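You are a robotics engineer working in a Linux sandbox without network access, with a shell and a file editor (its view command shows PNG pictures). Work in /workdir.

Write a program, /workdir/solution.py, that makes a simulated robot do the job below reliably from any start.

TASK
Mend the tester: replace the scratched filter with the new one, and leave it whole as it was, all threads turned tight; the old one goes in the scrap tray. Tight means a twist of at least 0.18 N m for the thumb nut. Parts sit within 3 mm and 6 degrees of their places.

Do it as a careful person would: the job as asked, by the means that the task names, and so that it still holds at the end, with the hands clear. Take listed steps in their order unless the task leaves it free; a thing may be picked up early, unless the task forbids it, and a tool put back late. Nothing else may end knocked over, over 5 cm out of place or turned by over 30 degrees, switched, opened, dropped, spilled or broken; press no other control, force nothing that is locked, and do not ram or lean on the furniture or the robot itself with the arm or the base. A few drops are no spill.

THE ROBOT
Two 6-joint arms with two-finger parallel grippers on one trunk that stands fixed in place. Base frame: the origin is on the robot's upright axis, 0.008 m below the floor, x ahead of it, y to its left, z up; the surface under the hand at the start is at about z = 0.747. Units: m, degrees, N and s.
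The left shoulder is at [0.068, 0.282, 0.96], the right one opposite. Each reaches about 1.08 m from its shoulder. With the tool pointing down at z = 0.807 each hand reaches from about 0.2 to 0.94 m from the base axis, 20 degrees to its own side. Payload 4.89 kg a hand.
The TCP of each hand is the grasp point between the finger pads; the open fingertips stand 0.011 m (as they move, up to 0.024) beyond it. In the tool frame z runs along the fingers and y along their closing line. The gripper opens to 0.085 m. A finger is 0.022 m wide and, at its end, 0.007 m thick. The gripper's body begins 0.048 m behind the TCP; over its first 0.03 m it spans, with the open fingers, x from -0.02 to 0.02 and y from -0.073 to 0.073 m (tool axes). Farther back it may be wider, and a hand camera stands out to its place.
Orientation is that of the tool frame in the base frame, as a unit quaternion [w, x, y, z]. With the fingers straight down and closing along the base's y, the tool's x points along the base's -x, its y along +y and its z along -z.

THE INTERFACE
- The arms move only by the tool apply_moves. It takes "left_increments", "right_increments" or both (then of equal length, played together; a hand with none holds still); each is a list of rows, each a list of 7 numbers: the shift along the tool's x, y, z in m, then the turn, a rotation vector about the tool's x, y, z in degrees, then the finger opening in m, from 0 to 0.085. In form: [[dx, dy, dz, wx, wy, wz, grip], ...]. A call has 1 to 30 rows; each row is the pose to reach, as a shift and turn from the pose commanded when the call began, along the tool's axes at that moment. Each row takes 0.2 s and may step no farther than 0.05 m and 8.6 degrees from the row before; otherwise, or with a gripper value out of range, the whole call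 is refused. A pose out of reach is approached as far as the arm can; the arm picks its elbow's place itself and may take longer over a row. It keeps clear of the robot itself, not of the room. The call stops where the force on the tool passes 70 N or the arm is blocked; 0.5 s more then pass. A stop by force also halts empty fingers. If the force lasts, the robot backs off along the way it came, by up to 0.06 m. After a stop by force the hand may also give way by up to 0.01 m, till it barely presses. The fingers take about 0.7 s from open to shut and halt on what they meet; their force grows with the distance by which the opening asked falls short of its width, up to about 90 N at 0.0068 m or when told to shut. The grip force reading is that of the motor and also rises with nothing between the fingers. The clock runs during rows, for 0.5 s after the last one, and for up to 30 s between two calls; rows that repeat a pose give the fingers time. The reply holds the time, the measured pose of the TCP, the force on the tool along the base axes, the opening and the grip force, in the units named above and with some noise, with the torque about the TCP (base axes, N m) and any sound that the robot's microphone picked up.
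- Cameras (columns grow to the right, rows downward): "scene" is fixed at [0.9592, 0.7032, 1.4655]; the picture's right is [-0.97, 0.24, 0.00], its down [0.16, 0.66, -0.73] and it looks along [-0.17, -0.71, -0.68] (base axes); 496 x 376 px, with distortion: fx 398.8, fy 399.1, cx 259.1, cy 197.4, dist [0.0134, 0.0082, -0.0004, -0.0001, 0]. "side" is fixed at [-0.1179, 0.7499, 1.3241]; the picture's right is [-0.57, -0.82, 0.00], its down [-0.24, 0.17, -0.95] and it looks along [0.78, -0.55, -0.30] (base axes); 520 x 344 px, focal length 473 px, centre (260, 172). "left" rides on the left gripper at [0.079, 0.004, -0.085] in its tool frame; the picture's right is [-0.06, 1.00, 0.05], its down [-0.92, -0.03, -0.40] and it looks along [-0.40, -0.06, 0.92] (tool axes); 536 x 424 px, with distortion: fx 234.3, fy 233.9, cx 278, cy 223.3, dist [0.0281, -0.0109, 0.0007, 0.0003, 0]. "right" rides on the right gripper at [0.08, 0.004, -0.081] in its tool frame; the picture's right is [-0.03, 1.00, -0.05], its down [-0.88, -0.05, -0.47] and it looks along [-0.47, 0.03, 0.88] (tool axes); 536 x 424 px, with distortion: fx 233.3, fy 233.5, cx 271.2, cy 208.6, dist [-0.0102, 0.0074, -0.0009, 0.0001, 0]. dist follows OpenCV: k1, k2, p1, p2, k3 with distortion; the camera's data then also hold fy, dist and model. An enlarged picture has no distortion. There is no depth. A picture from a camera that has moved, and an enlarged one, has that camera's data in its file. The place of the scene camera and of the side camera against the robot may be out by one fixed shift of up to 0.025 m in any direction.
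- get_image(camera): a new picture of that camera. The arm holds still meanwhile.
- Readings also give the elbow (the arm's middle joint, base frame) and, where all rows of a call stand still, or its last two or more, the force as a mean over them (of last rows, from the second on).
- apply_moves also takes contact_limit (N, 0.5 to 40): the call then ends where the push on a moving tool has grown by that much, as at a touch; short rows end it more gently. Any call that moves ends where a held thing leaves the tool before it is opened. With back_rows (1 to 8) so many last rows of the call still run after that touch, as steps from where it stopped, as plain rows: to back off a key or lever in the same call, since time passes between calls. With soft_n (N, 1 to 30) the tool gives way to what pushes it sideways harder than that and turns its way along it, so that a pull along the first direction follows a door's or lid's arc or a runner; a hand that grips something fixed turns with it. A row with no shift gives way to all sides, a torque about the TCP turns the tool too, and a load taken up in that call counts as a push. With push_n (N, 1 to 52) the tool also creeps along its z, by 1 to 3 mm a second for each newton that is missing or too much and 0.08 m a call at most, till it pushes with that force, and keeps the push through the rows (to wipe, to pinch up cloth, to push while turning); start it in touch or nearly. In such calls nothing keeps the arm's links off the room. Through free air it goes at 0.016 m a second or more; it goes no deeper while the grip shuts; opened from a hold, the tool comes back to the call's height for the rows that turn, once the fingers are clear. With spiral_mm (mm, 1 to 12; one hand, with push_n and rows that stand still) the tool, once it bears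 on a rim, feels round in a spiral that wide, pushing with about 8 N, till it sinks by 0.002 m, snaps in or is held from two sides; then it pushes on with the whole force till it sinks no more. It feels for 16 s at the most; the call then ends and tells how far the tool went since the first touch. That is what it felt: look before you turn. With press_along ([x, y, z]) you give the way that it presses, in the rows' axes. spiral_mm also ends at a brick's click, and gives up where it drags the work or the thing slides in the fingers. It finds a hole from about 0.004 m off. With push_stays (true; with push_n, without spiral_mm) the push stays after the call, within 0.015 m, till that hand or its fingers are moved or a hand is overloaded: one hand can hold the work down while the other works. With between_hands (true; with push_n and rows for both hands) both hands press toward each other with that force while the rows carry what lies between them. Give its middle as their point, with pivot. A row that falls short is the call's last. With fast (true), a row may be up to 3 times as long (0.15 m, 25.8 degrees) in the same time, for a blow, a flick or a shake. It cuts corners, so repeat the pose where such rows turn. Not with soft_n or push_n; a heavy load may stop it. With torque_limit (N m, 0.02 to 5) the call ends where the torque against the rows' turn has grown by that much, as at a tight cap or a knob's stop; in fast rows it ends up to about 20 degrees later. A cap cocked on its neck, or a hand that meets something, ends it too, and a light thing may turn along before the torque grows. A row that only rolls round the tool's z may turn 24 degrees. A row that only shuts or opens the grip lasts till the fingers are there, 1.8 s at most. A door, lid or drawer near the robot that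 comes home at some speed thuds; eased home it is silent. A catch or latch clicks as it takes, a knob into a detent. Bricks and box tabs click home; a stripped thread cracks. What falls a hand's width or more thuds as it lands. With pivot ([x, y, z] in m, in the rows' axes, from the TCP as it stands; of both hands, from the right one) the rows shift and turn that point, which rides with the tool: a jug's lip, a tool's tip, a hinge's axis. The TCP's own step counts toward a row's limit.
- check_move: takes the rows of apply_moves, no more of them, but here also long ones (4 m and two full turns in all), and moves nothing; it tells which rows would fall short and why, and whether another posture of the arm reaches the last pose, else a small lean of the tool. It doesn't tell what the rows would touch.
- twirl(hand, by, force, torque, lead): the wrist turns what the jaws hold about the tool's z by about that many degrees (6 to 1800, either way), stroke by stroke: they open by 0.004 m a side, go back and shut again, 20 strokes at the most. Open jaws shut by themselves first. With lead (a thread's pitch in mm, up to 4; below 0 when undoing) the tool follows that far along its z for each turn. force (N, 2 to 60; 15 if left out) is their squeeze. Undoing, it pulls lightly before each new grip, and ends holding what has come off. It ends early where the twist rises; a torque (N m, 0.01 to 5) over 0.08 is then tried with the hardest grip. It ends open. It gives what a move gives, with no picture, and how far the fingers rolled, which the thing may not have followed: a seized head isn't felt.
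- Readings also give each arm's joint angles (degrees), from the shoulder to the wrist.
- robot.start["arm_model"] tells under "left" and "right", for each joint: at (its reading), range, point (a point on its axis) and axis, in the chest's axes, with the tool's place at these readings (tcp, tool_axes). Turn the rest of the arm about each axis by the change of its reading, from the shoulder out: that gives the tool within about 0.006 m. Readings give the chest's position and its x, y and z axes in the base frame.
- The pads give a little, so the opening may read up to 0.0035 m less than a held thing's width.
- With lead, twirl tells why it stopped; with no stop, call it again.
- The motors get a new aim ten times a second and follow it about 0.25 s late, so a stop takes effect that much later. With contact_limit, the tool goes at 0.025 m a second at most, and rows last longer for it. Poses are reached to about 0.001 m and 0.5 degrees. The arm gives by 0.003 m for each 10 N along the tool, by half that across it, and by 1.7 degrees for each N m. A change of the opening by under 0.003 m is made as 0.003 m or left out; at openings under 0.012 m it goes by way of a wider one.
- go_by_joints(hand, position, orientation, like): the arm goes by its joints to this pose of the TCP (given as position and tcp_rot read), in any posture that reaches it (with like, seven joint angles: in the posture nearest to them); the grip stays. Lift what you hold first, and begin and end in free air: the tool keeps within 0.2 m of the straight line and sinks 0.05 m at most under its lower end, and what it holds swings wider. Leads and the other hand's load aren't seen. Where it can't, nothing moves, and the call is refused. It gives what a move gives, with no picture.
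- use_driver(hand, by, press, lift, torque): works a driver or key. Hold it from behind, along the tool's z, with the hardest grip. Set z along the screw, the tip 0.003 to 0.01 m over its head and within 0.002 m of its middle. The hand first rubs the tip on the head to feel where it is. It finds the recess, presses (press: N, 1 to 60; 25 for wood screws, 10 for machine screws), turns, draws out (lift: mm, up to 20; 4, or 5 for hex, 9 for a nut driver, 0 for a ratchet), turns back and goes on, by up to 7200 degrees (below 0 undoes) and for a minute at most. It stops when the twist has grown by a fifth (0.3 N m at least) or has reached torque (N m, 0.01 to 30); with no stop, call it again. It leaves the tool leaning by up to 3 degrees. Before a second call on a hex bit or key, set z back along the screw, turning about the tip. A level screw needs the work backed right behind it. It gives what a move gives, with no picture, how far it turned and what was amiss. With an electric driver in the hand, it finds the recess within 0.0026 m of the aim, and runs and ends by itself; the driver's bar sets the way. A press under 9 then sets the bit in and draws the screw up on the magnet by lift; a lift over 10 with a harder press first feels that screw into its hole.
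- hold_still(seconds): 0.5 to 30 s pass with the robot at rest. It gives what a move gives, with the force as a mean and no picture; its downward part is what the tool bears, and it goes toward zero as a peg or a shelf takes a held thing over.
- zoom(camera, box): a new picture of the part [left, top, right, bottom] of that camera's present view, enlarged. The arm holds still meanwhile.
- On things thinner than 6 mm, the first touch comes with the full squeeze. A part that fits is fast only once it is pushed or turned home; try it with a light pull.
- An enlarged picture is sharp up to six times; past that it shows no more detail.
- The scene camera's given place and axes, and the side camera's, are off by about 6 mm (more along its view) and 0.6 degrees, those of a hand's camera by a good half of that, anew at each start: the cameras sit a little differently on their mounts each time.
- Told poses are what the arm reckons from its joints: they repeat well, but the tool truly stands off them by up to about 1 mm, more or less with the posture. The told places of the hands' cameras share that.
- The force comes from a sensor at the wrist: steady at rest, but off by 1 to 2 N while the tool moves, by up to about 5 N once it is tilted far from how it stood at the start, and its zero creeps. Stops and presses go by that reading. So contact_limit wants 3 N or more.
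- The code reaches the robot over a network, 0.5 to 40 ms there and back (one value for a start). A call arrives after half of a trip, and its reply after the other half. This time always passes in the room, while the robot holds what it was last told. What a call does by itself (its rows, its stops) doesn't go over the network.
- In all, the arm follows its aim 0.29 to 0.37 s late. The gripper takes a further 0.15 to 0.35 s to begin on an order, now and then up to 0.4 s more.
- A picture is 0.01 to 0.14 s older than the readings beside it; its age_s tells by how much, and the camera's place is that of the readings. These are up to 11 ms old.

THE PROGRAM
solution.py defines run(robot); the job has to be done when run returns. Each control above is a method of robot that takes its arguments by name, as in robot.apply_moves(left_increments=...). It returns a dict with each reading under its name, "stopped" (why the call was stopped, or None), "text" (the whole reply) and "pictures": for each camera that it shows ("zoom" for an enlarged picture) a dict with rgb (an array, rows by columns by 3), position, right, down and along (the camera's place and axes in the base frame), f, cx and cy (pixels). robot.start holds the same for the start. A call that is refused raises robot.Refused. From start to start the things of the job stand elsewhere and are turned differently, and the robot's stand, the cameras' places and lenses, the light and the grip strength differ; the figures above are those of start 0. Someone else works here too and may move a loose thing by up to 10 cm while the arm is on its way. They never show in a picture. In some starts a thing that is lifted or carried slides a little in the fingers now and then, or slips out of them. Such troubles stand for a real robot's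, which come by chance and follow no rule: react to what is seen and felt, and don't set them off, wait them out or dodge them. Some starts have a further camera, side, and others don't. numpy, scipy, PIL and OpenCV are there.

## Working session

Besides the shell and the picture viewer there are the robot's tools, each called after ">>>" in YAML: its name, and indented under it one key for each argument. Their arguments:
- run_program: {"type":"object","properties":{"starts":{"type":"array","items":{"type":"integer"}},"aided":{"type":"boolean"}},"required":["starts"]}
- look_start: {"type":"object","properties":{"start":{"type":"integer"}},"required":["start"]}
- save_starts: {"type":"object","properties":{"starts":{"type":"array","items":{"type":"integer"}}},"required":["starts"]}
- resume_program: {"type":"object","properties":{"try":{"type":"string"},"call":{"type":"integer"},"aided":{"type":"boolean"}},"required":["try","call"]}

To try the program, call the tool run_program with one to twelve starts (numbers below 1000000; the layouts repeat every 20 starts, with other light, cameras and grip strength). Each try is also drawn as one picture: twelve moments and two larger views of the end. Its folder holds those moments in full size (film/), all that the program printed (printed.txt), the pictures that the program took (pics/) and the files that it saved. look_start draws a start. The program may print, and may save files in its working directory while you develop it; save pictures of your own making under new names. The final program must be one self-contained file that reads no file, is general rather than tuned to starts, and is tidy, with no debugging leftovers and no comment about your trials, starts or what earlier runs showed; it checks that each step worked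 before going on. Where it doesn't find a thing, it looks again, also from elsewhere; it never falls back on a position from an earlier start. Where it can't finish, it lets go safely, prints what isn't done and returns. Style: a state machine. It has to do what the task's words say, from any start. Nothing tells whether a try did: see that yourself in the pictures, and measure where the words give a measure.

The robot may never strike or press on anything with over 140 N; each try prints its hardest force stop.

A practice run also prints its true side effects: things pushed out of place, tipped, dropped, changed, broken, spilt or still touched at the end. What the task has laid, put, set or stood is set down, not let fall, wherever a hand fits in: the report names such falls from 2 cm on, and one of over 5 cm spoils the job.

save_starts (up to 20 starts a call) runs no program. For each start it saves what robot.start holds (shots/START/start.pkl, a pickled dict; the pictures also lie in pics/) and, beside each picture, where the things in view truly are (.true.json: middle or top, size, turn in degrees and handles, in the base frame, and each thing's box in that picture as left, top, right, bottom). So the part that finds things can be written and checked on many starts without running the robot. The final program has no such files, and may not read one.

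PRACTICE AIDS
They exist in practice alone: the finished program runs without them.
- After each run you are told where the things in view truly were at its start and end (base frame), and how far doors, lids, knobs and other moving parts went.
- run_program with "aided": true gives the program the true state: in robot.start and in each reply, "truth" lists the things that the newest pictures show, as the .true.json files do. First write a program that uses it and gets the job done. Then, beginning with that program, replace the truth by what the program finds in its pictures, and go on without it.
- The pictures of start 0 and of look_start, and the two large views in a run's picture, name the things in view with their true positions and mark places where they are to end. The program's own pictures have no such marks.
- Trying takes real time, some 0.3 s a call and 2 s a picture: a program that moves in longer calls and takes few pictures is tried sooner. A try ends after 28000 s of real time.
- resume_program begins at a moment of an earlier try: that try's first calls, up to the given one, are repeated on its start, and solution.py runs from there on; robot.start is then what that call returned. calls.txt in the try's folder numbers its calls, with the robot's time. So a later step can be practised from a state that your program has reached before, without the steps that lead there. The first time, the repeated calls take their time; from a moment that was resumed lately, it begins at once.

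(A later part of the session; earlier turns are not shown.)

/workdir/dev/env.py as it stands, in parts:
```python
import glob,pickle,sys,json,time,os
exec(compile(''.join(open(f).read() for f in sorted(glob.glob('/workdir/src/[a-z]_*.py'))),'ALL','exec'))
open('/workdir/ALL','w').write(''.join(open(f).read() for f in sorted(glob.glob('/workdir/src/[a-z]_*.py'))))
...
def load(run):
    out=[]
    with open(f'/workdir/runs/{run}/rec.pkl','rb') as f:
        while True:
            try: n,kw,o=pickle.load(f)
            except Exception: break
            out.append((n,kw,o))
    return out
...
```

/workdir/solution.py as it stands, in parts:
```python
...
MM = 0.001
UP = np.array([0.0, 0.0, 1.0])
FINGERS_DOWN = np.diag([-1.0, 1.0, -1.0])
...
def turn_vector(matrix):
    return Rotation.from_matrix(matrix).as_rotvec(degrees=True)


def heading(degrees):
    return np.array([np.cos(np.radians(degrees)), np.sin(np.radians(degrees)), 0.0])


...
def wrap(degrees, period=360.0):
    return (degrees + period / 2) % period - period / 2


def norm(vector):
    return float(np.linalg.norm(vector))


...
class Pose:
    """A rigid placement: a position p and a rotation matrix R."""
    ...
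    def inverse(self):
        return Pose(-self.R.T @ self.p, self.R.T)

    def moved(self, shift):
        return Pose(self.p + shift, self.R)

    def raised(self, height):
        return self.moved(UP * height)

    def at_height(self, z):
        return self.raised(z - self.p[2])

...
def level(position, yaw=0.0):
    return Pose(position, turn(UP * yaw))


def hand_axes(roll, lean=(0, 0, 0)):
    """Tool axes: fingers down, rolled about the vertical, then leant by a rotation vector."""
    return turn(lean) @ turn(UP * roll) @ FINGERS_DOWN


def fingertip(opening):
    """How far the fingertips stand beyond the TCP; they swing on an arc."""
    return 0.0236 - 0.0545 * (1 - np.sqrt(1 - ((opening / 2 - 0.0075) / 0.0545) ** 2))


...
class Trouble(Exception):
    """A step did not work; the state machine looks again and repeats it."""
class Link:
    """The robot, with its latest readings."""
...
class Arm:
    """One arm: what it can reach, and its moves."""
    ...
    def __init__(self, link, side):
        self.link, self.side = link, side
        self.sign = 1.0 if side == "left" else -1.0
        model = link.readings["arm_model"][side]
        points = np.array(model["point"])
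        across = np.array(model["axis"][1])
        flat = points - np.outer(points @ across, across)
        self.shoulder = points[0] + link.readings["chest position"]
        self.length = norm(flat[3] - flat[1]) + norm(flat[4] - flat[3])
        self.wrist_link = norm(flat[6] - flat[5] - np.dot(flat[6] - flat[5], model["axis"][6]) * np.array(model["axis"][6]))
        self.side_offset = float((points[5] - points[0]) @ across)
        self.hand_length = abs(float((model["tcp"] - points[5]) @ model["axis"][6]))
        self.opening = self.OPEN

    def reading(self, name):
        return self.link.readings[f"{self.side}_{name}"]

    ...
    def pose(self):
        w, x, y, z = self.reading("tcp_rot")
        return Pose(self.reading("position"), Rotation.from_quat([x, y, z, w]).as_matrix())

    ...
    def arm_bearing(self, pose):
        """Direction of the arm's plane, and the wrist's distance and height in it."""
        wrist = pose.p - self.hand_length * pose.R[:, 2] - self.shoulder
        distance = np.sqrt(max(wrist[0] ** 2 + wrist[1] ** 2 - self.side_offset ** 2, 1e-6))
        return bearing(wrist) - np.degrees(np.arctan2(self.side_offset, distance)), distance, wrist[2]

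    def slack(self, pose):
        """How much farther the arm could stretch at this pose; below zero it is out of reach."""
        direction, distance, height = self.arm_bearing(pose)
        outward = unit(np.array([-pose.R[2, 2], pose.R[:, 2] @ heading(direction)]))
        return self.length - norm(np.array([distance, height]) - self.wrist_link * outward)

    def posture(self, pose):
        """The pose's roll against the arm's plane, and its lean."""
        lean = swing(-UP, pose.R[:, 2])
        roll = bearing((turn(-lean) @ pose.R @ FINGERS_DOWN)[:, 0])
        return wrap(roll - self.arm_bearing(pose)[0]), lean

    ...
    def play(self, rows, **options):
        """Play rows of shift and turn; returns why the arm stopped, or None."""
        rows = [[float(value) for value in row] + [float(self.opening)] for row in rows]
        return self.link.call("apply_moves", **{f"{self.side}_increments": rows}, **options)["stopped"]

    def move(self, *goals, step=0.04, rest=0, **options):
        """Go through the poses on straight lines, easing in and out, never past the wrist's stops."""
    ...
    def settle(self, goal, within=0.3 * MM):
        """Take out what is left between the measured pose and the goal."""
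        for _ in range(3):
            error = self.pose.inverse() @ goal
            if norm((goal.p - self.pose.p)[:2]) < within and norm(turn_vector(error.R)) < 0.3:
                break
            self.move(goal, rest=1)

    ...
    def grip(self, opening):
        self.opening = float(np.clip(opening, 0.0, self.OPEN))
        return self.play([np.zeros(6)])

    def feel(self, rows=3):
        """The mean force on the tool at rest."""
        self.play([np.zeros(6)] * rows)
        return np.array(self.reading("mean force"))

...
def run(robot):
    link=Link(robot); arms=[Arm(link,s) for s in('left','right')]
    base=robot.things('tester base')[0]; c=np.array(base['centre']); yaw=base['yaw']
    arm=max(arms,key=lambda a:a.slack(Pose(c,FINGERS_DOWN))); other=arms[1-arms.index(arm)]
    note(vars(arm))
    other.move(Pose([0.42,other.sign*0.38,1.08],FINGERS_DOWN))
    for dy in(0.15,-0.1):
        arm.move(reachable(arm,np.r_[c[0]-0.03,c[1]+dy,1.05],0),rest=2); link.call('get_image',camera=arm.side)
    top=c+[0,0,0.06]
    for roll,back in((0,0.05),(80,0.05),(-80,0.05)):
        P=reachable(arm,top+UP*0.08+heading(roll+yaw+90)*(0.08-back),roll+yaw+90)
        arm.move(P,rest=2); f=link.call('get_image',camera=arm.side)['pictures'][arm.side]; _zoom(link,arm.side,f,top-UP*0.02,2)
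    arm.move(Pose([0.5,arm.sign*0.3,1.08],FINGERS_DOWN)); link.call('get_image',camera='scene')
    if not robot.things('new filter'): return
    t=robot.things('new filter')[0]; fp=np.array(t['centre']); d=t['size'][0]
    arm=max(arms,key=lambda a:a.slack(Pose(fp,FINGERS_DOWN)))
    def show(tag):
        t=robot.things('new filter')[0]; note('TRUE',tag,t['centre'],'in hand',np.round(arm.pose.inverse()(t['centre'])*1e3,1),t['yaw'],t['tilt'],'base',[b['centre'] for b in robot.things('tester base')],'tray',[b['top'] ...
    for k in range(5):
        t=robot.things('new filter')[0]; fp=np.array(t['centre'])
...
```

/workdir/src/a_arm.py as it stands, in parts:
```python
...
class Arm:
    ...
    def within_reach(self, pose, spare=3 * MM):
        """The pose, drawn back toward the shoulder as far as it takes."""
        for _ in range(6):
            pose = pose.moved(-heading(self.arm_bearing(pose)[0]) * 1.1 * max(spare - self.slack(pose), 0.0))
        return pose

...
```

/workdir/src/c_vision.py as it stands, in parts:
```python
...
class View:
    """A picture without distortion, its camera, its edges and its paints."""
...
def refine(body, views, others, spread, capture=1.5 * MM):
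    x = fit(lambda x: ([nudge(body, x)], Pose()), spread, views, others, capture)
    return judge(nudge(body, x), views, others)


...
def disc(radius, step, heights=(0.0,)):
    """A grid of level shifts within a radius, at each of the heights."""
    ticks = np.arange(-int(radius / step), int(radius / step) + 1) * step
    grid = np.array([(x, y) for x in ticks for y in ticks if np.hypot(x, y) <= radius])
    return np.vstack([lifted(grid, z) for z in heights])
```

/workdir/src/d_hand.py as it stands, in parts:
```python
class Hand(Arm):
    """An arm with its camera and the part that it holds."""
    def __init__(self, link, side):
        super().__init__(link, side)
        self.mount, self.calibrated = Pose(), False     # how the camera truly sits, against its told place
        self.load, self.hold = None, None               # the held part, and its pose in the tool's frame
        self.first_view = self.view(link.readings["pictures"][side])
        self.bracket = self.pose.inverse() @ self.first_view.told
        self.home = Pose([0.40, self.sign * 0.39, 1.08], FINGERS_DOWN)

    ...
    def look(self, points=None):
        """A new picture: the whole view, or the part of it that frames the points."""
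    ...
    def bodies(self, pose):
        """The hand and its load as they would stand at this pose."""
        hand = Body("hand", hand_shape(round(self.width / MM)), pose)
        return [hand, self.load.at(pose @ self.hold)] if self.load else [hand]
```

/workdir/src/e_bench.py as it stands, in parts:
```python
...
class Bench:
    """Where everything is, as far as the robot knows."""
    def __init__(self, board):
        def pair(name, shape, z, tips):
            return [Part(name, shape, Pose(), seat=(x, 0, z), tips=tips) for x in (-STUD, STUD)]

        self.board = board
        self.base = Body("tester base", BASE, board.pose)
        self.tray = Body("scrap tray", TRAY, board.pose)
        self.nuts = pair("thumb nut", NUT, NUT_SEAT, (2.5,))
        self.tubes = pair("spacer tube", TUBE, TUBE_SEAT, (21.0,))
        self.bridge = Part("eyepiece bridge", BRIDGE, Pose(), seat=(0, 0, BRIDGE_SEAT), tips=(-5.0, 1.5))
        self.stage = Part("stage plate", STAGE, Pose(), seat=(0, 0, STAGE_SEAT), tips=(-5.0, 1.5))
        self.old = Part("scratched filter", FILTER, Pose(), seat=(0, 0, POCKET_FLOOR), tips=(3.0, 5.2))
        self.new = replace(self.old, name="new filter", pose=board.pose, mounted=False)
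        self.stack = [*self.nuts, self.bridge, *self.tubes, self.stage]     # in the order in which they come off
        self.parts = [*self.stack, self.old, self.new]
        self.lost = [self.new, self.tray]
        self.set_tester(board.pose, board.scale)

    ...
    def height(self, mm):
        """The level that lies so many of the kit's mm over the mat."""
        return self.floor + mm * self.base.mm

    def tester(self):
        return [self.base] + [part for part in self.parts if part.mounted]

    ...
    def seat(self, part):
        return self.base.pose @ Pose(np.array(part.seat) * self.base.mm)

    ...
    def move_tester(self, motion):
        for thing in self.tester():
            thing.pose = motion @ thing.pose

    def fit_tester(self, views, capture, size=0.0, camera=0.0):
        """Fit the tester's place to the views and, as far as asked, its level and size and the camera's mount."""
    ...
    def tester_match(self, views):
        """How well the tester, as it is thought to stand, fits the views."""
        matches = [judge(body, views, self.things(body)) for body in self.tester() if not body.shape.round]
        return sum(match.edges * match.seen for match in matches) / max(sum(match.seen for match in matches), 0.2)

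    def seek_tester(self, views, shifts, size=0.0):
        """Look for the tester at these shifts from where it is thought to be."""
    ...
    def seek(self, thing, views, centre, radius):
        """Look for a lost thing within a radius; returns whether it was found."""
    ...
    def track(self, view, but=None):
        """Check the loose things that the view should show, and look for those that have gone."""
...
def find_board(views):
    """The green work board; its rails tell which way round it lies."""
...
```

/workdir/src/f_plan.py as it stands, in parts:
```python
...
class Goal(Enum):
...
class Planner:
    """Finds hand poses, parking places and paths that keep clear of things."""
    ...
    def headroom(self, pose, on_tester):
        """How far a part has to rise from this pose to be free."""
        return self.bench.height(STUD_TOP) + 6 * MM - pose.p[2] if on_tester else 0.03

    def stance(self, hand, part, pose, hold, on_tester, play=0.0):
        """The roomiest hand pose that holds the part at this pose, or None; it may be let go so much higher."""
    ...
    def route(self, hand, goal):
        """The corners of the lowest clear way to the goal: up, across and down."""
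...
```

```bash
cd /workdir && cat > src/g_job.py <<'E'


# ---------------------------------------------------------------- the job

PITCH = 1.25 * MM
TOUCH = 4.0           # N
TIGHT = 0.3           # N m


class State(Enum):
    SURVEY = auto()
    CHOOSE = auto()
    SEARCH = auto()
    APPROACH = auto()
    GRASP = auto()
    UNSCREW = auto()
    LIFT = auto()
    CARRY = auto()
    SET_DOWN = auto()
    INSERT = auto()
    SCREW = auto()
    RELEASE = auto()
    RECOVER = auto()
    FINISH = auto()
    END = auto()


class Job:
    """The state machine; each state has a method of its name, which returns the next state."""

    def __init__(self, robot):
        self.link = Link(robot)
        self.hands = [Hand(self.link, side) for side in ("left", "right")]     # the working one first
        self.bench = self.planner = None
        self.part = self.goal = self.plan = None
        self.scrapped = False
        self.troubles = 0

    @property
    def hand(self):
        return self.hands[0]

    def run(self, state=State.SURVEY):
        while state is not State.END:
            note("STATE", state.name, self.part and self.part.name, self)
            try:
                state = getattr(self, state.name.lower())()
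            except Trouble as trouble:
                print(f"{state.name.lower()}: {trouble}")
                note("TROUBLE", trouble)
                self.troubles += 1
                state = State.END

    # ------------------------------------------------------------ helpers

    def travel(self, goal):
        for corner in self.planner.route(self.hand, goal):
            stopped = self.hand.move(corner, step=0.025 if self.hand.load else 0.035, rest=2 * (corner is goal))
            if stopped:
                raise Trouble(f"stopped on the way: {stopped}")

    def hover(self, pose, height):
        """Go over the pose, with the fingertips or the load's foot at this level."""
        hand = self.hand
        lowest = min(body.place(body.shape.hull)[:, 2].min() for body in hand.bodies(pose))
        self.travel(hand.within_reach(pose.raised(height - lowest), 1 * MM))

    def look_at(self, *bodies):
        return self.hand.look(np.vstack([body.place(body.shape.hull) for body in bodies]))

    def take_hand(self, hand):
        if hand is not self.hand:
            self.travel(self.hand.home)
            self.hands.reverse()
        if not hand.calibrated:
            self.calibrate()

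    def calibrate(self, size=0.0):
        """Learn how the camera sits on the hand, from three views round the tester."""
        hand, bench, views = self.hand, self.bench, []
        above = Pose(bench.base.pose.p, FINGERS_DOWN).at_height(bench.height(STUD_TOP) + 0.075)
        for roll in (100, -100, 0):
            direction = hand.arm_bearing(above)[0] + roll
            self.travel(hand.within_reach(Pose(above.p + 0.02 * heading(direction), hand_axes(direction)), 8 * MM))
            views.append(self.look_at(*bench.tester()))
        mount = bench.fit_tester(views, 6 * MM, size, camera=1.0)
        for view in views:
            view.camera = view.camera @ mount
        note("calibrated", hand.side, (mount.p * 1e3).round(1), turn_vector(mount.R).round(2), bench.tester_match(views), bench.base.scale)
        if bench.tester_match(views) < 0.45:
            raise Trouble("the tester is not where it seemed to be")
        hand.mount, hand.calibrated = hand.mount @ mount, True

    def touch_eyepiece(self):
        """Feel how high the tester truly stands, which the camera alone cannot tell."""
        hand, bench = self.hand, self.bench
        direction = hand.arm_bearing(hand.pose)[0]
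        rim = bench.bridge.place(UP * BRIDGE.height) - 22.7 * bench.bridge.mm * heading(direction)
        contact = Pose(rim + UP * fingertip(0.0), hand_axes(direction))
        hand.grip(0.0)
        self.travel(contact.raised(0.012))
        if not hand.move(contact.raised(-0.012), step=1 * MM, contact_limit=3.0):
            raise Trouble("the eyepiece was not felt")
        error = UP * (hand.pose.p - contact.p)[2]
        note("touch", error)
        bench.move_tester(Pose(error))
        hand.mount = hand.mount @ Pose(error @ (hand.pose @ hand.bracket).R)
        hand.move(contact.raised(0.03))

    def check_tester(self):
        """Measure the tester's place from where the hand is; returns the view."""
        bench = self.bench
        view = self.look_at(*bench.tester())
        before = bench.base.pose
        bench.fit_tester([view], 2.5 * MM)
        note("tester", ((bench.base.pose.p - before.p) * 1e3).round(2), round(bench.base.pose.yaw - before.yaw, 2), round(bench.tester_match([view]), 2))
        if bench.tester_match([view]) < 0.4:
            raise Trouble("the tester is not where it was")
        return view

    def measure_hold(self):
        hand, part = self.hand, self.part
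        part.pose = hand.pose @ hand.hold
        match = refine(part, [self.look_at(part)], [], [2 * MM] * 3 + [3, 3, 0 if part.shape.round else 3], 3 * MM)
        hold = hand.pose.inverse() @ match.body.pose
        note("hold", part.name, ((hold.p - hand.hold.p) * 1e3).round(2), turn_vector(hold.R @ hand.hold.R.T).round(2), round(match.edges, 2), round(match.paint, 2), round(match.seen, 2))

    def clasp(self):
        self.hand.grip(self.part.width - SQUEEZE)
        if not -3 * MM < self.hand.width - self.part.width < 2 * MM:
            raise Trouble(f"the {self.part.name} is not between the fingers")

    def unclasp(self):
        self.hand.grip(self.part.width + 2 * GAP)

    def sweep(self, sense):
        """How far the wrist can still roll clockwise (sense 1) or back (-1)."""
        return sense * Arm.ROLL_LIMIT + self.hand.posture(self.hand.pose)[0]

    def caught(self):
        """Whether the thread holds the nut against a light pull."""
        hand = self.hand
        before = hand.feel()
        hand.play([[0, 0, -1 * MM, 0, 0, 0]] * 4)
        pull = before[2] - hand.reading("mean force")[2]
        note("pull", before, pull)
        if pull > 1.2:
            hand.play([[0, 0, 1 * MM, 0, 0, 0]])
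        return pull > 1.2

    # ------------------------------------------------------------ states

    def survey(self):
        views = [hand.first_view for hand in self.hands]
        board = find_board(views).body.pose
        views = []
        for hand in self.hands:
            spot = board.p + 0.17 * hand.sign * np.sign(board.R[1, 0]) * board.R[:, 0] + [-0.05, 0, 0.3]
            hand.move(hand.within_reach(Pose(spot, FINGERS_DOWN), 0.02), rest=2)
            views.append(hand.look())
        board = find_board(views)
        bench = self.bench = Bench(board.body)
        self.planner = Planner(bench)
        shifts = disc(0.36, 7 * MM)
        if not board.good or not bench.seek_tester(views, shifts[np.abs(shifts @ bench.board.pose.R[:, 1]) < 0.14], size=1.0):
            raise Trouble("the tester was not found")
        work = [bench.seat(nut).p + 0.05 * UP for nut in bench.nuts] + [bench.board.place([np.mean(RAILS), 0, 50])]
        sights = dict(zip(self.hands, views))
        self.hands.sort(key=lambda hand: -min(hand.slack(Pose(point, FINGERS_DOWN)) for point in work))
        self.hands[1].move(self.hands[1].home)
        self.calibrate(size=1.0)
        self.touch_eyepiece()
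        sights[self.hand].camera = sights[self.hand].told @ self.hand.mount
        board = replace(bench.board, pose=bench.board.pose.at_height(bench.floor), scale=bench.base.scale)
        bench.board = refine(board, views, bench.things(), [0.01, 0.01, 0, 0, 0, 2], 6 * MM).body
        for thing in (bench.tray, bench.new):
            bench.seek(thing, views, bench.board.pose.p, 0.4)
        return State.CHOOSE

    def choose(self):
        bench = self.bench
        if bench.lost:
            return State.SEARCH
        if not self.scrapped:
            steps = [(part, Goal.BENCH) for part in bench.stack if part.mounted] + [(bench.old, Goal.TRAY)]
        else:
            steps = [(part, Goal.SEAT) for part in [bench.new, *reversed(bench.stack)] if not part.mounted]
        if not steps:
            return State.FINISH
        self.part, self.goal = steps[0]
        return State.APPROACH

    def search(self):
        bench = self.bench
        for x in (200, 100, 0, -200):
            self.travel(self.hand.within_reach(Pose(bench.board.place([x, 0, 0]) + [-0.03, 0, 0.26], FINGERS_DOWN), 0.02))
            view = self.hand.look()
            for thing in list(bench.lost):
                bench.seek(thing, [view], bench.board.pose.p, 0.4)
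            if not bench.lost:
                return State.CHOOSE
        raise Trouble("not found")

    def approach(self):
        bench, part = self.bench, self.part
        self.take_hand(self.planner.plan(self.hands, part, self.goal).hand)
        plan = self.plan = self.planner.plan(self.hands, part, self.goal)
        planned = part.pose
        self.hand.opening = Arm.OPEN
        self.hover(plan.pick, bench.height(STUD_TOP) + 0.025 if part.mounted else part.place(UP * part.shape.height)[2] + 0.035)
        bench.track(self.hand.look())
        if bench.lost:
            return State.SEARCH
        if part.mounted:
            self.check_tester()
            spread = [0.4 * MM, 0.4 * MM, 3 * MM * (part.shape is NUT), 0, 0, 0 if part.shape.round else 0.5]
            match = refine(part, [self.look_at(part)], bench.things(part), spread)
        else:
            match = bench.settle(part, [self.look_at(part)], 3 * MM)
        note("part", ((match.body.pose.p - part.pose.p) * 1e3).round(2), round(match.edges, 2), round(match.paint, 2), round(match.seen, 2))
        if not match.good:
            raise Trouble(f"the {part.name} is not where it was")
        part.pose = match.body.pose
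        if norm(part.pose.p - planned.p) > 6 * MM or abs(wrap(part.pose.yaw - planned.yaw)) > 5:
            return State.APPROACH
        plan.pick = part.pose @ planned.inverse() @ plan.pick
        return State.GRASP

    def grasp(self):
        hand, part, pick = self.hand, self.part, self.plan.pick
        self.unclasp()
        clear = self.bench.height(STUD_TOP + 3) if part.mounted else part.place(UP * part.shape.height)[2]
        hand.move(hand.within_reach(pick.at_height(clear + fingertip(hand.width) + 4 * MM), 0.0), step=0.015)
        if hand.move(pick, step=5 * MM, contact_limit=TOUCH):
            raise Trouble(f"the fingers met something on the way to the {part.name}")
        hand.settle(pick)
        self.clasp()
        hand.load, hand.hold = part, self.plan.hold
        self.measure_hold()
        return State.UNSCREW if part.mounted and part.shape is NUT else State.LIFT

    def unscrew(self):
        hand = self.hand
        for _ in range(20):
            sweep = self.sweep(-1)
            hand.roll(sweep, sweep / 360 * PITCH)
            left = self.bench.height(STUD_TOP) - (hand.pose @ hand.hold).p[2]
            note("left", left, REC.things("thumb nut"), REC.things("tester base"))
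            if left < 4 * MM and not self.caught():
                return State.LIFT
            self.unclasp()
            hand.roll(self.sweep(1))
            self.clasp()
        raise Trouble("the nut does not come off")

    def lift(self):
        hand, part = self.hand, self.part
        rise = self.planner.headroom(hand.pose @ hand.hold, part.mounted)
        stopped = hand.move(hand.pose.raised(rise), step=5 * MM, contact_limit=7.0)
        if stopped:
            raise Trouble(f"the {part.name} did not come up: {stopped}")
        part.mounted = False
        return State.CARRY

    def carry(self):
        hand, part, plan, bench = self.hand, self.part, self.plan, self.bench
        on_tester = plan.goal is Goal.SEAT
        place = self.planner.stance(hand, part, plan.target, hand.hold, on_tester, play=2 * MM)
        if on_tester and part.shape is NUT:
            place = Pose(place.p, hand_axes(hand.arm_bearing(place)[0] + Arm.ROLL_LIMIT - 3))
        self.hover(place, bench.height(STUD_TOP) + 0.012 if on_tester else plan.target.p[2] + 0.035)
        self.place = place
        bench.track(hand.look(), part)
        self.measure_hold()
        return State.INSERT if on_tester else State.SET_DOWN

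    def set_down(self):
        hand = self.hand
        hand.move(self.place.raised(0.03), step=0.015)
        if hand.move(self.place.raised(4 * MM), step=5 * MM, contact_limit=TOUCH):
            raise Trouble("something is in the way")
        hand.move(self.place.raised(-4 * MM), step=1 * MM, contact_limit=3.0)
        note("down", (hand.pose.p - self.place.p) * 1e3)
        return State.RELEASE

    def insert(self):
        hand, part, bench = self.hand, self.part, self.bench
        if not part.shape.round:
            across = bench.base.pose.R[:, 1]
            self.travel(hand.pose.moved(-0.075 * across * np.sign(across @ hand.pose.p)))
        self.check_tester()
        place = bench.seat(part) @ self.plan.target.inverse() @ self.place
        over = place.raised(self.planner.headroom(bench.seat(part), True) - 2 * MM)
        hand.move(over, step=0.015)
        hand.settle(over)
        self.look_at(part.at(hand.pose @ hand.hold), part.at(hand.pose.raised(-0.02) @ hand.hold))
        stopped = hand.move(over.raised(-0.011), step=1 * MM, contact_limit=3.0)
        note("entered", (hand.pose.p - over.p) * 1e3)
        if part.shape is NUT:
            return State.SCREW
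        if stopped or hand.move(place.raised(7 * MM), step=5 * MM, contact_limit=6.0):
            raise Trouble("it does not go on")
        hand.move(place.raised(-3 * MM), step=1 * MM, contact_limit=TOUCH)
        note("down", (hand.pose.p - place.p) * 1e3)
        part.mounted = True
        return State.RELEASE

    def screw(self):
        raise Trouble("to do")

    def release(self):
        hand, part = self.hand, self.part
        part.pose = level((hand.pose @ hand.hold).p, (hand.pose @ hand.hold).yaw).at_height(self.plan.target.p[2])
        self.unclasp()
        hand.load = None
        self.scrapped |= self.plan.goal is Goal.TRAY
        clear = self.bench.height(STUD_TOP + 3) if part.mounted else part.place(UP * part.shape.height)[2] + 0.015
        hand.move(hand.pose.at_height(clear + fingertip(hand.width) + 0.01), step=0.02)
        return State.CHOOSE

    def finish(self):
        self.travel(self.hand.home)
        return State.END


def run(robot):
    Job(robot).run()
E
cat > dev/hook.py <<'E'

# ======== development wrapper ========
import pickle as _pk, time as _tm, traceback as _tb, io as _io, base64 as _b64, zlib as _z
np.set_printoptions(suppress=True,linewidth=250,precision=4,legacy='1.25')
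_LOG=open('log.txt','w'); _SNAP=open('snap.pkl','wb')
class _P(_pk.Pickler):
    def persistent_id(s,o):
        if isinstance(o,Link): return ('link',)
        if isinstance(o,View): return ('view',)
        if isinstance(o,type) and globals().get(o.__name__) is o: return ('g',o.__name__)
        if isinstance(o,Shape):
            for k,v in globals().items():
                if v is o: return ('g',k)
def _restore(data,link):
    class U(_pk.Unpickler):
        def persistent_load(s,p): return link if p[0]=='link' else None if p[0]=='view' else globals()[p[1]]
    return U(_io.BytesIO(data)).load()
def _brief(x):
    if isinstance(x,list) and x and isinstance(x[0],dict): return [(t.get('centre',t.get('top')),t.get('yaw'),t.get('tilt')) for t in x]
    return x
def note(*a):
    if a[0]=='STATE':
        job=a[-1]; b=_io.BytesIO(); _P(b).dump(job); _pk.dump((REC.n,a[1],b.getvalue()),_SNAP); _SNAP.flush(); a=a[:-1]+(f'@{REC.n}',)
        if REC.truth and job.part and a[1] in('GRASP','CHOOSE','RECOVER','SET_DOWN','INSERT'):
            ts=REC.things(job.part.name)
            if ts:
                t=min(ts,key=lambda t:norm(job.part.middle-t['centre'])); a+=('err',((job.part.middle-t['centre'])*1e3).round(1),'tilt',t['tilt'])
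    print(*map(_brief,a),file=_LOG,flush=True)
class _Rec:
    def __init__(s,robot):
        s._r=robot; s.start=robot.start; s.Refused=robot.Refused; s.n=0; s.truth=robot.start.get('truth')
        s.f=open('rec.pkl','wb'); s._dump('start',{},robot.start); s.t0=_tm.time()
    def _dump(s,name,kw,o):
        o=dict(o); o['n']=s.n; o.pop('text',None)
        if 'pictures' in o: o['pictures']={c:{**p,'rgb':cv2.imencode('.jpg',np.ascontiguousarray(p['rgb']),[cv2.IMWRITE_JPEG_QUALITY,96,cv2.IMWRITE_JPEG_SAMPLING_FACTOR,cv2.IMWRITE_JPEG_SAMPLING_FACTOR_444])[1]} for c,p in o['pictures'].items()}
        _pk.dump((name,kw,o),s.f); s.f.flush()
    def things(s,name): return [t for t in (s.truth or []) if t['name']==name]
    def __getattr__(s,name):
        def f(**kw):
            try: o=getattr(s._r,name)(**kw)
            except s.Refused as e:
                s.n+=1; note('   REFUSED',name,e); s._dump(name,kw,{'refused':str(e)}); raise
            s.n+=1; s._dump(name,kw,o)
            if o.get('truth'): s.truth=o['truth']
            if name in('zoom','get_image'): note(f'   #{s.n} {name}',*kw.values()); return o
            h=kw.get('hand') or ('left' if 'left_increments' in kw else 'right')
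            rows=kw.get(h+'_increments',[[0]*7]); r=rows[-1]
            ex={k:v for k,v in o.items() if not k.startswith(('left','right','chest')) and k not in('text','pictures','truth','clock') and v is not None}
            note(f"   #{s.n} t={o['clock']} {h[0]} n={len(rows)} [{r[0]*1e3:.1f} {r[1]*1e3:.1f} {r[2]*1e3:.1f}|{r[3]:.0f} {r[4]:.0f} {r[5]:.0f}|{r[6]*1e3:.1f}]",
                 *[f'{k[:4]}={v}' for k,v in kw.items() if 'incr' not in k],'%.1f %.1f %.1f'%tuple(np.array(o[h+'_position'])*1e3),'F',*o.get(h+'_mean force',o[h+'_contact_force']),'Tz',o[h+'_ft_torque'][2],'w',round(o[h+'_width']*1e3,1),o[h+'_gripper_force'],'j',round(o[h+'_joint angles'][6]),*[f'{k}:{str(v)[:44]}' for k,v in ex.items()])
            return o
        return f
_run=run
def run(robot):
    global REC
    REC=_Rec(robot)
    try:
        if 'RESUME' in globals():
            n,state,data,start=_pk.loads(_z.decompress(_b64.b64decode(RESUME))); REC.n=n
            for p in start['pictures'].values(): p['rgb']=cv2.imdecode(p['rgb'],1)
            REC.start={**start,**robot.start,'pictures':start['pictures']}; link=Link(REC); job=_restore(data,link)
            for h in job.hands: h.first_view=View(start['pictures'][h.side])
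            fresh=Job(REC)
            for k,v in vars(fresh).items(): vars(job).setdefault(k,v)
            if 'experiment' in globals(): experiment(job)
            else: job.run(State[state])
        else: _run(REC)
    except Exception:
        note(_tb.format_exc()); print(_tb.format_exc()[-600:])
    note('real time',round(_tm.time()-REC.t0),'cpu',round(_tm.process_time()))
E
cat > dev/build.py <<'E'
"""build.py [final] | [exp=FILE] [resume=RUN:CALL[:STATE]]"""
import sys,glob,re,pickle,base64,zlib
src=''.join(open(f).read() for f in sorted(glob.glob('/workdir/src/[a-z]_*.py')))
A=dict(a.split('=') if '=' in a else (a,1) for a in sys.argv[1:])
if 'final' in A: src=re.sub(r'(?m)^ *note\(.*\n','',src)
else:
    if 'exp' in A: src+='\n'+open(A['exp']).read()
    if 'resume' in A:
        run,n,*st=A['resume'].split(':'); S=[]
        with open(f'/workdir/runs/{run}/snap.pkl','rb') as f:
            while True:
                try: S.append(pickle.load(f))
                except EOFError: break
        s=[s for s in S if s[0]==int(n)][0]
        first=sorted(glob.glob('/workdir/runs/*_'+run.split('_')[1]+'/rec.pkl'))
        start=[o for o in (pickle.load(open(f,'rb'))[2] for f in first) if 'arm_model' in o and o['clock']==0][-1]
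        start['pictures']={k:v for k,v in start['pictures'].items() if k in('left','right')}
        src+='\nRESUME=%r\n'%base64.b64encode(zlib.compress(pickle.dumps((s[0],st[0] if st else s[1],s[2],start)))); print('resume',s[:2])
    src+=open('/workdir/dev/hook.py').read()
open('/workdir/solution.py','w').write(src); compile(src,'solution.py','exec'); print(len(src.splitlines()),'lines')
E
python dev/build.py; head -5 runs/005_start6/calls.txt
```

```text
1465 lines
1 2.1 s apply_moves
2 6.0 s apply_moves
3 6.0 s get_image
4 8.8 s apply_moves
5 8.8 s get_image
```

>>> run_program:
  starts: [4,6,0]
  aided: true

```text
start 4: the program ran to its end; ended at 476 s after 263 calls; force stops 0; side effects: none; picture: runs/007_start4/film.png
truly, at the start (base frame, m): tester base middle [0.733, 0.089, 0.805], turned -92.0 degrees; new filter middle [0.694, -0.062, 0.749], turned -136.0 degrees; stage plate middle [0.733, 0.089, 0.79], turned -92.0 degrees; eyepiece bridge middle [0.733, 0.089, 0.857], turned -92.0 degrees; spacer tube middle [0.736, 0.147, 0.821], turned -92.0 degrees; spacer tube middle [0.731, 0.031, 0.821], turned -92.0 degrees; thumb nut middle [0.736, 0.147, 0.862], turned -92.0 degrees; thumb nut middle [0.731, 0.031, 0.862], turned -92.0 degrees; scratched filter middle [0.733, 0.089, 0.78], turned -92.0 degrees; scrap top [0.749, -0.195, 0.747], turned -101.0 degrees; yellow t-shirt middle [0.683, 0.567, 0.764], its own corners (two of the hem, then the upper outer ends) [[0.68, 0.646, 0.734], [0.687, 0.574, 0.734], [0.585, 0.519, 0.733], [0.761, 0.621, 0.733]], the middle of its top edge [0.66, 0.483, 0.737], 21% lying open; scrap tray middle [0.749, -0.195, 0.754], turned -101.0 degrees; teal cloth middle [0.662, -0.51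, 0.756], its own corners [[0.658, -0.467, 0.737], [0.575, -0.476, 0.751], [0.638, -0.46, 0.786], [0.797, -0.516, 0.733]], 18% lying open
truly, at the end (base frame, m): tester base middle [0.733, 0.089, 0.805], turned -92.0 degrees; new filter middle [0.694, -0.062, 0.749], turned -136.0 degrees; stage plate middle [0.704, 0.259, 0.756], turned -84.0 degrees; eyepiece bridge middle [0.611, 0.232, 0.762], turned -84.0 degrees; spacer tube middle [0.572, 0.111, 0.769], turned -99.0 degrees; spacer tube middle [0.64, 0.015, 0.769], turned -99.0 degrees; thumb nut middle [0.632, 0.104, 0.75], turned -127.0 degrees; thumb nut middle [0.596, -0.092, 0.75], turned 136.0 degrees; scratched filter middle [0.749, -0.188, 0.753], turned -86.0 degrees; scrap top [0.749, -0.195, 0.747], turned -101.0 degrees; work board middle [0.688, 0.017, 0.744], turned -84.0 degrees; scrap tray middle [0.749, -0.195, 0.754], turned -101.0 degrees; leaflet middle [0.963, 0.032, 0.865], turned -91.0 degrees; teal cloth middle [0.662, -0.51, 0.756], its own corners [[0.658, -0.467, 0.737], [0.575, -0.476, 0.751], [0.638, -0.46, 0.786], [0.797, -0.516, 0.733]], 18% lying open
approach: the new filter is not where it was

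start 6: the program ran to its end; ended at 576 s after 309 calls; force stops 0; side effects: pt base is still touched; pt worn is still touched; picture: runs/007_start6/film.png
truly, at the start (base frame, m): tester base middle [0.705, -0.054, 0.822], turned -82.0 degrees; new filter middle [0.735, -0.257, 0.765], turned -41.0 degrees; stage plate middle [0.705, -0.054, 0.807], turned -82.0 degrees; eyepiece bridge middle [0.705, -0.054, 0.874], turned -82.0 degrees; spacer tube middle [0.697, 0.004, 0.838], turned -82.0 degrees; spacer tube middle [0.713, -0.112, 0.838], turned -82.0 degrees; thumb nut middle [0.697, 0.004, 0.88], turned -82.0 degrees; thumb nut middle [0.713, -0.112, 0.88], turned -82.0 degrees; scratched filter middle [0.705, -0.054, 0.796], turned -82.0 degrees; scrap top [0.662, -0.393, 0.763], turned 123.0 degrees; scrap tray middle [0.662, -0.393, 0.77], turned 123.0 degrees; teal cloth middle [0.577, -0.578, 0.772], its own corners [[0.582, -0.535, 0.754], [0.5, -0.525, 0.767], [0.565, -0.524, 0.802], [0.707, -0.615, 0.75]], 18% lying open; work board middle [0.696, -0.12, 0.761], turned -99.0 degrees
truly, at the end (base frame, m): tester base middle [0.704, -0.054, 0.822], turned -81.0 degrees; new filter middle [0.735, -0.258, 0.765], turned -41.0 degrees; stage plate middle [0.778, 0.109, 0.773], turned -100.0 degrees; eyepiece bridge middle [0.682, 0.125, 0.779], turned -100.0 degrees; spacer tube middle [0.573, -0.207, 0.786], turned -100.0 degrees; spacer tube middle [0.591, -0.104, 0.786], turned -85.0 degrees; thumb nut middle [0.65, -0.206, 0.767], turned 11.0 degrees; thumb nut middle [0.609, -0.016, 0.767], turned 25.0 degrees; scratched filter middle [0.704, -0.054, 0.796], turned -81.0 degrees; scrap top [0.662, -0.393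, 0.763], turned 123.0 degrees; work board middle [0.696, -0.12, 0.761], turned -99.0 degrees; leaflet middle [0.974, -0.145, 0.881], turned -102.0 degrees; scrap tray middle [0.662, -0.393, 0.77], turned 123.0 degrees
lift: the scratched filter did not come up: stopped in row 3 (right hand): the force on the tool changed by as much as was asked; the commanded pose now lies on the row's line, as far along as the tool got

start 0: the program ran to its end; ended at 23160 s after 10448 calls; force stops 0; side effects: none; picture: runs/007_start0/film.png
truly, at the start (base frame, m): tester base middle [0.877, 0.11, 0.818], turned -101.0 degrees; new filter middle [0.983, 0.058, 0.763], turned 33.0 degrees; stage plate middle [0.877, 0.11, 0.804], turned -101.0 degrees; eyepiece bridge middle [0.877, 0.11, 0.869], turned -101.0 degrees; spacer tube middle [0.889, 0.166, 0.833], turned -101.0 degrees; spacer tube middle [0.866, 0.055, 0.833], turned -101.0 degrees; thumb nut middle [0.889, 0.166, 0.874], turned 58.0 degrees; thumb nut middle [0.866, 0.055, 0.874], turned 120.0 degrees; scratched filter middle [0.877, 0.11, 0.794], turned -101.0 degrees; scrap top [0.909, -0.178, 0.762], turned -83.0 degrees
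truly, at the end (base frame, m): tester base middle [0.877, 0.11, 0.818], turned -102.0 degrees; new filter middle [0.983, 0.057, 0.763], turned 33.0 degrees; stage plate middle [0.916, 0.305, 0.771], turned -86.0 degrees; eyepiece bridge middle [0.823, 0.297, 0.777], turned -87.0 degrees; spacer tube middle [0.786, 0.077, 0.784], turned -132.0 degrees; spacer tube middle [0.826, -0.086, 0.784], turned -102.0 degrees; thumb nut middle [0.795, -0.022, 0.765], turned -147.0 degrees; thumb nut middle [0.784, 0.165, 0.765], turned 66.0 degrees; scratched filter middle [0.914, -0.176, 0.767], turned -111.0 degrees; scrap top [0.909, -0.178, 0.762], turned -83.0 degrees; work board middle [0.886, 0.084, 0.759], turned -86.0 degrees; leaflet middle [1.137, 0.223, 0.88], turned -84.0 degrees; scrap tray middle [0.909, -0.178, 0.768], turned -83.0 degrees; teal cloth middle [0.925, -0.382, 0.771], its own corners [[0.915, -0.34, 0.752], [0.834, -0.36, 0.766], [0.894, -0.336, 0.801], [1.06, -0.371, 0.748]], 18% lying open
approach: the new filter is not where it was
```

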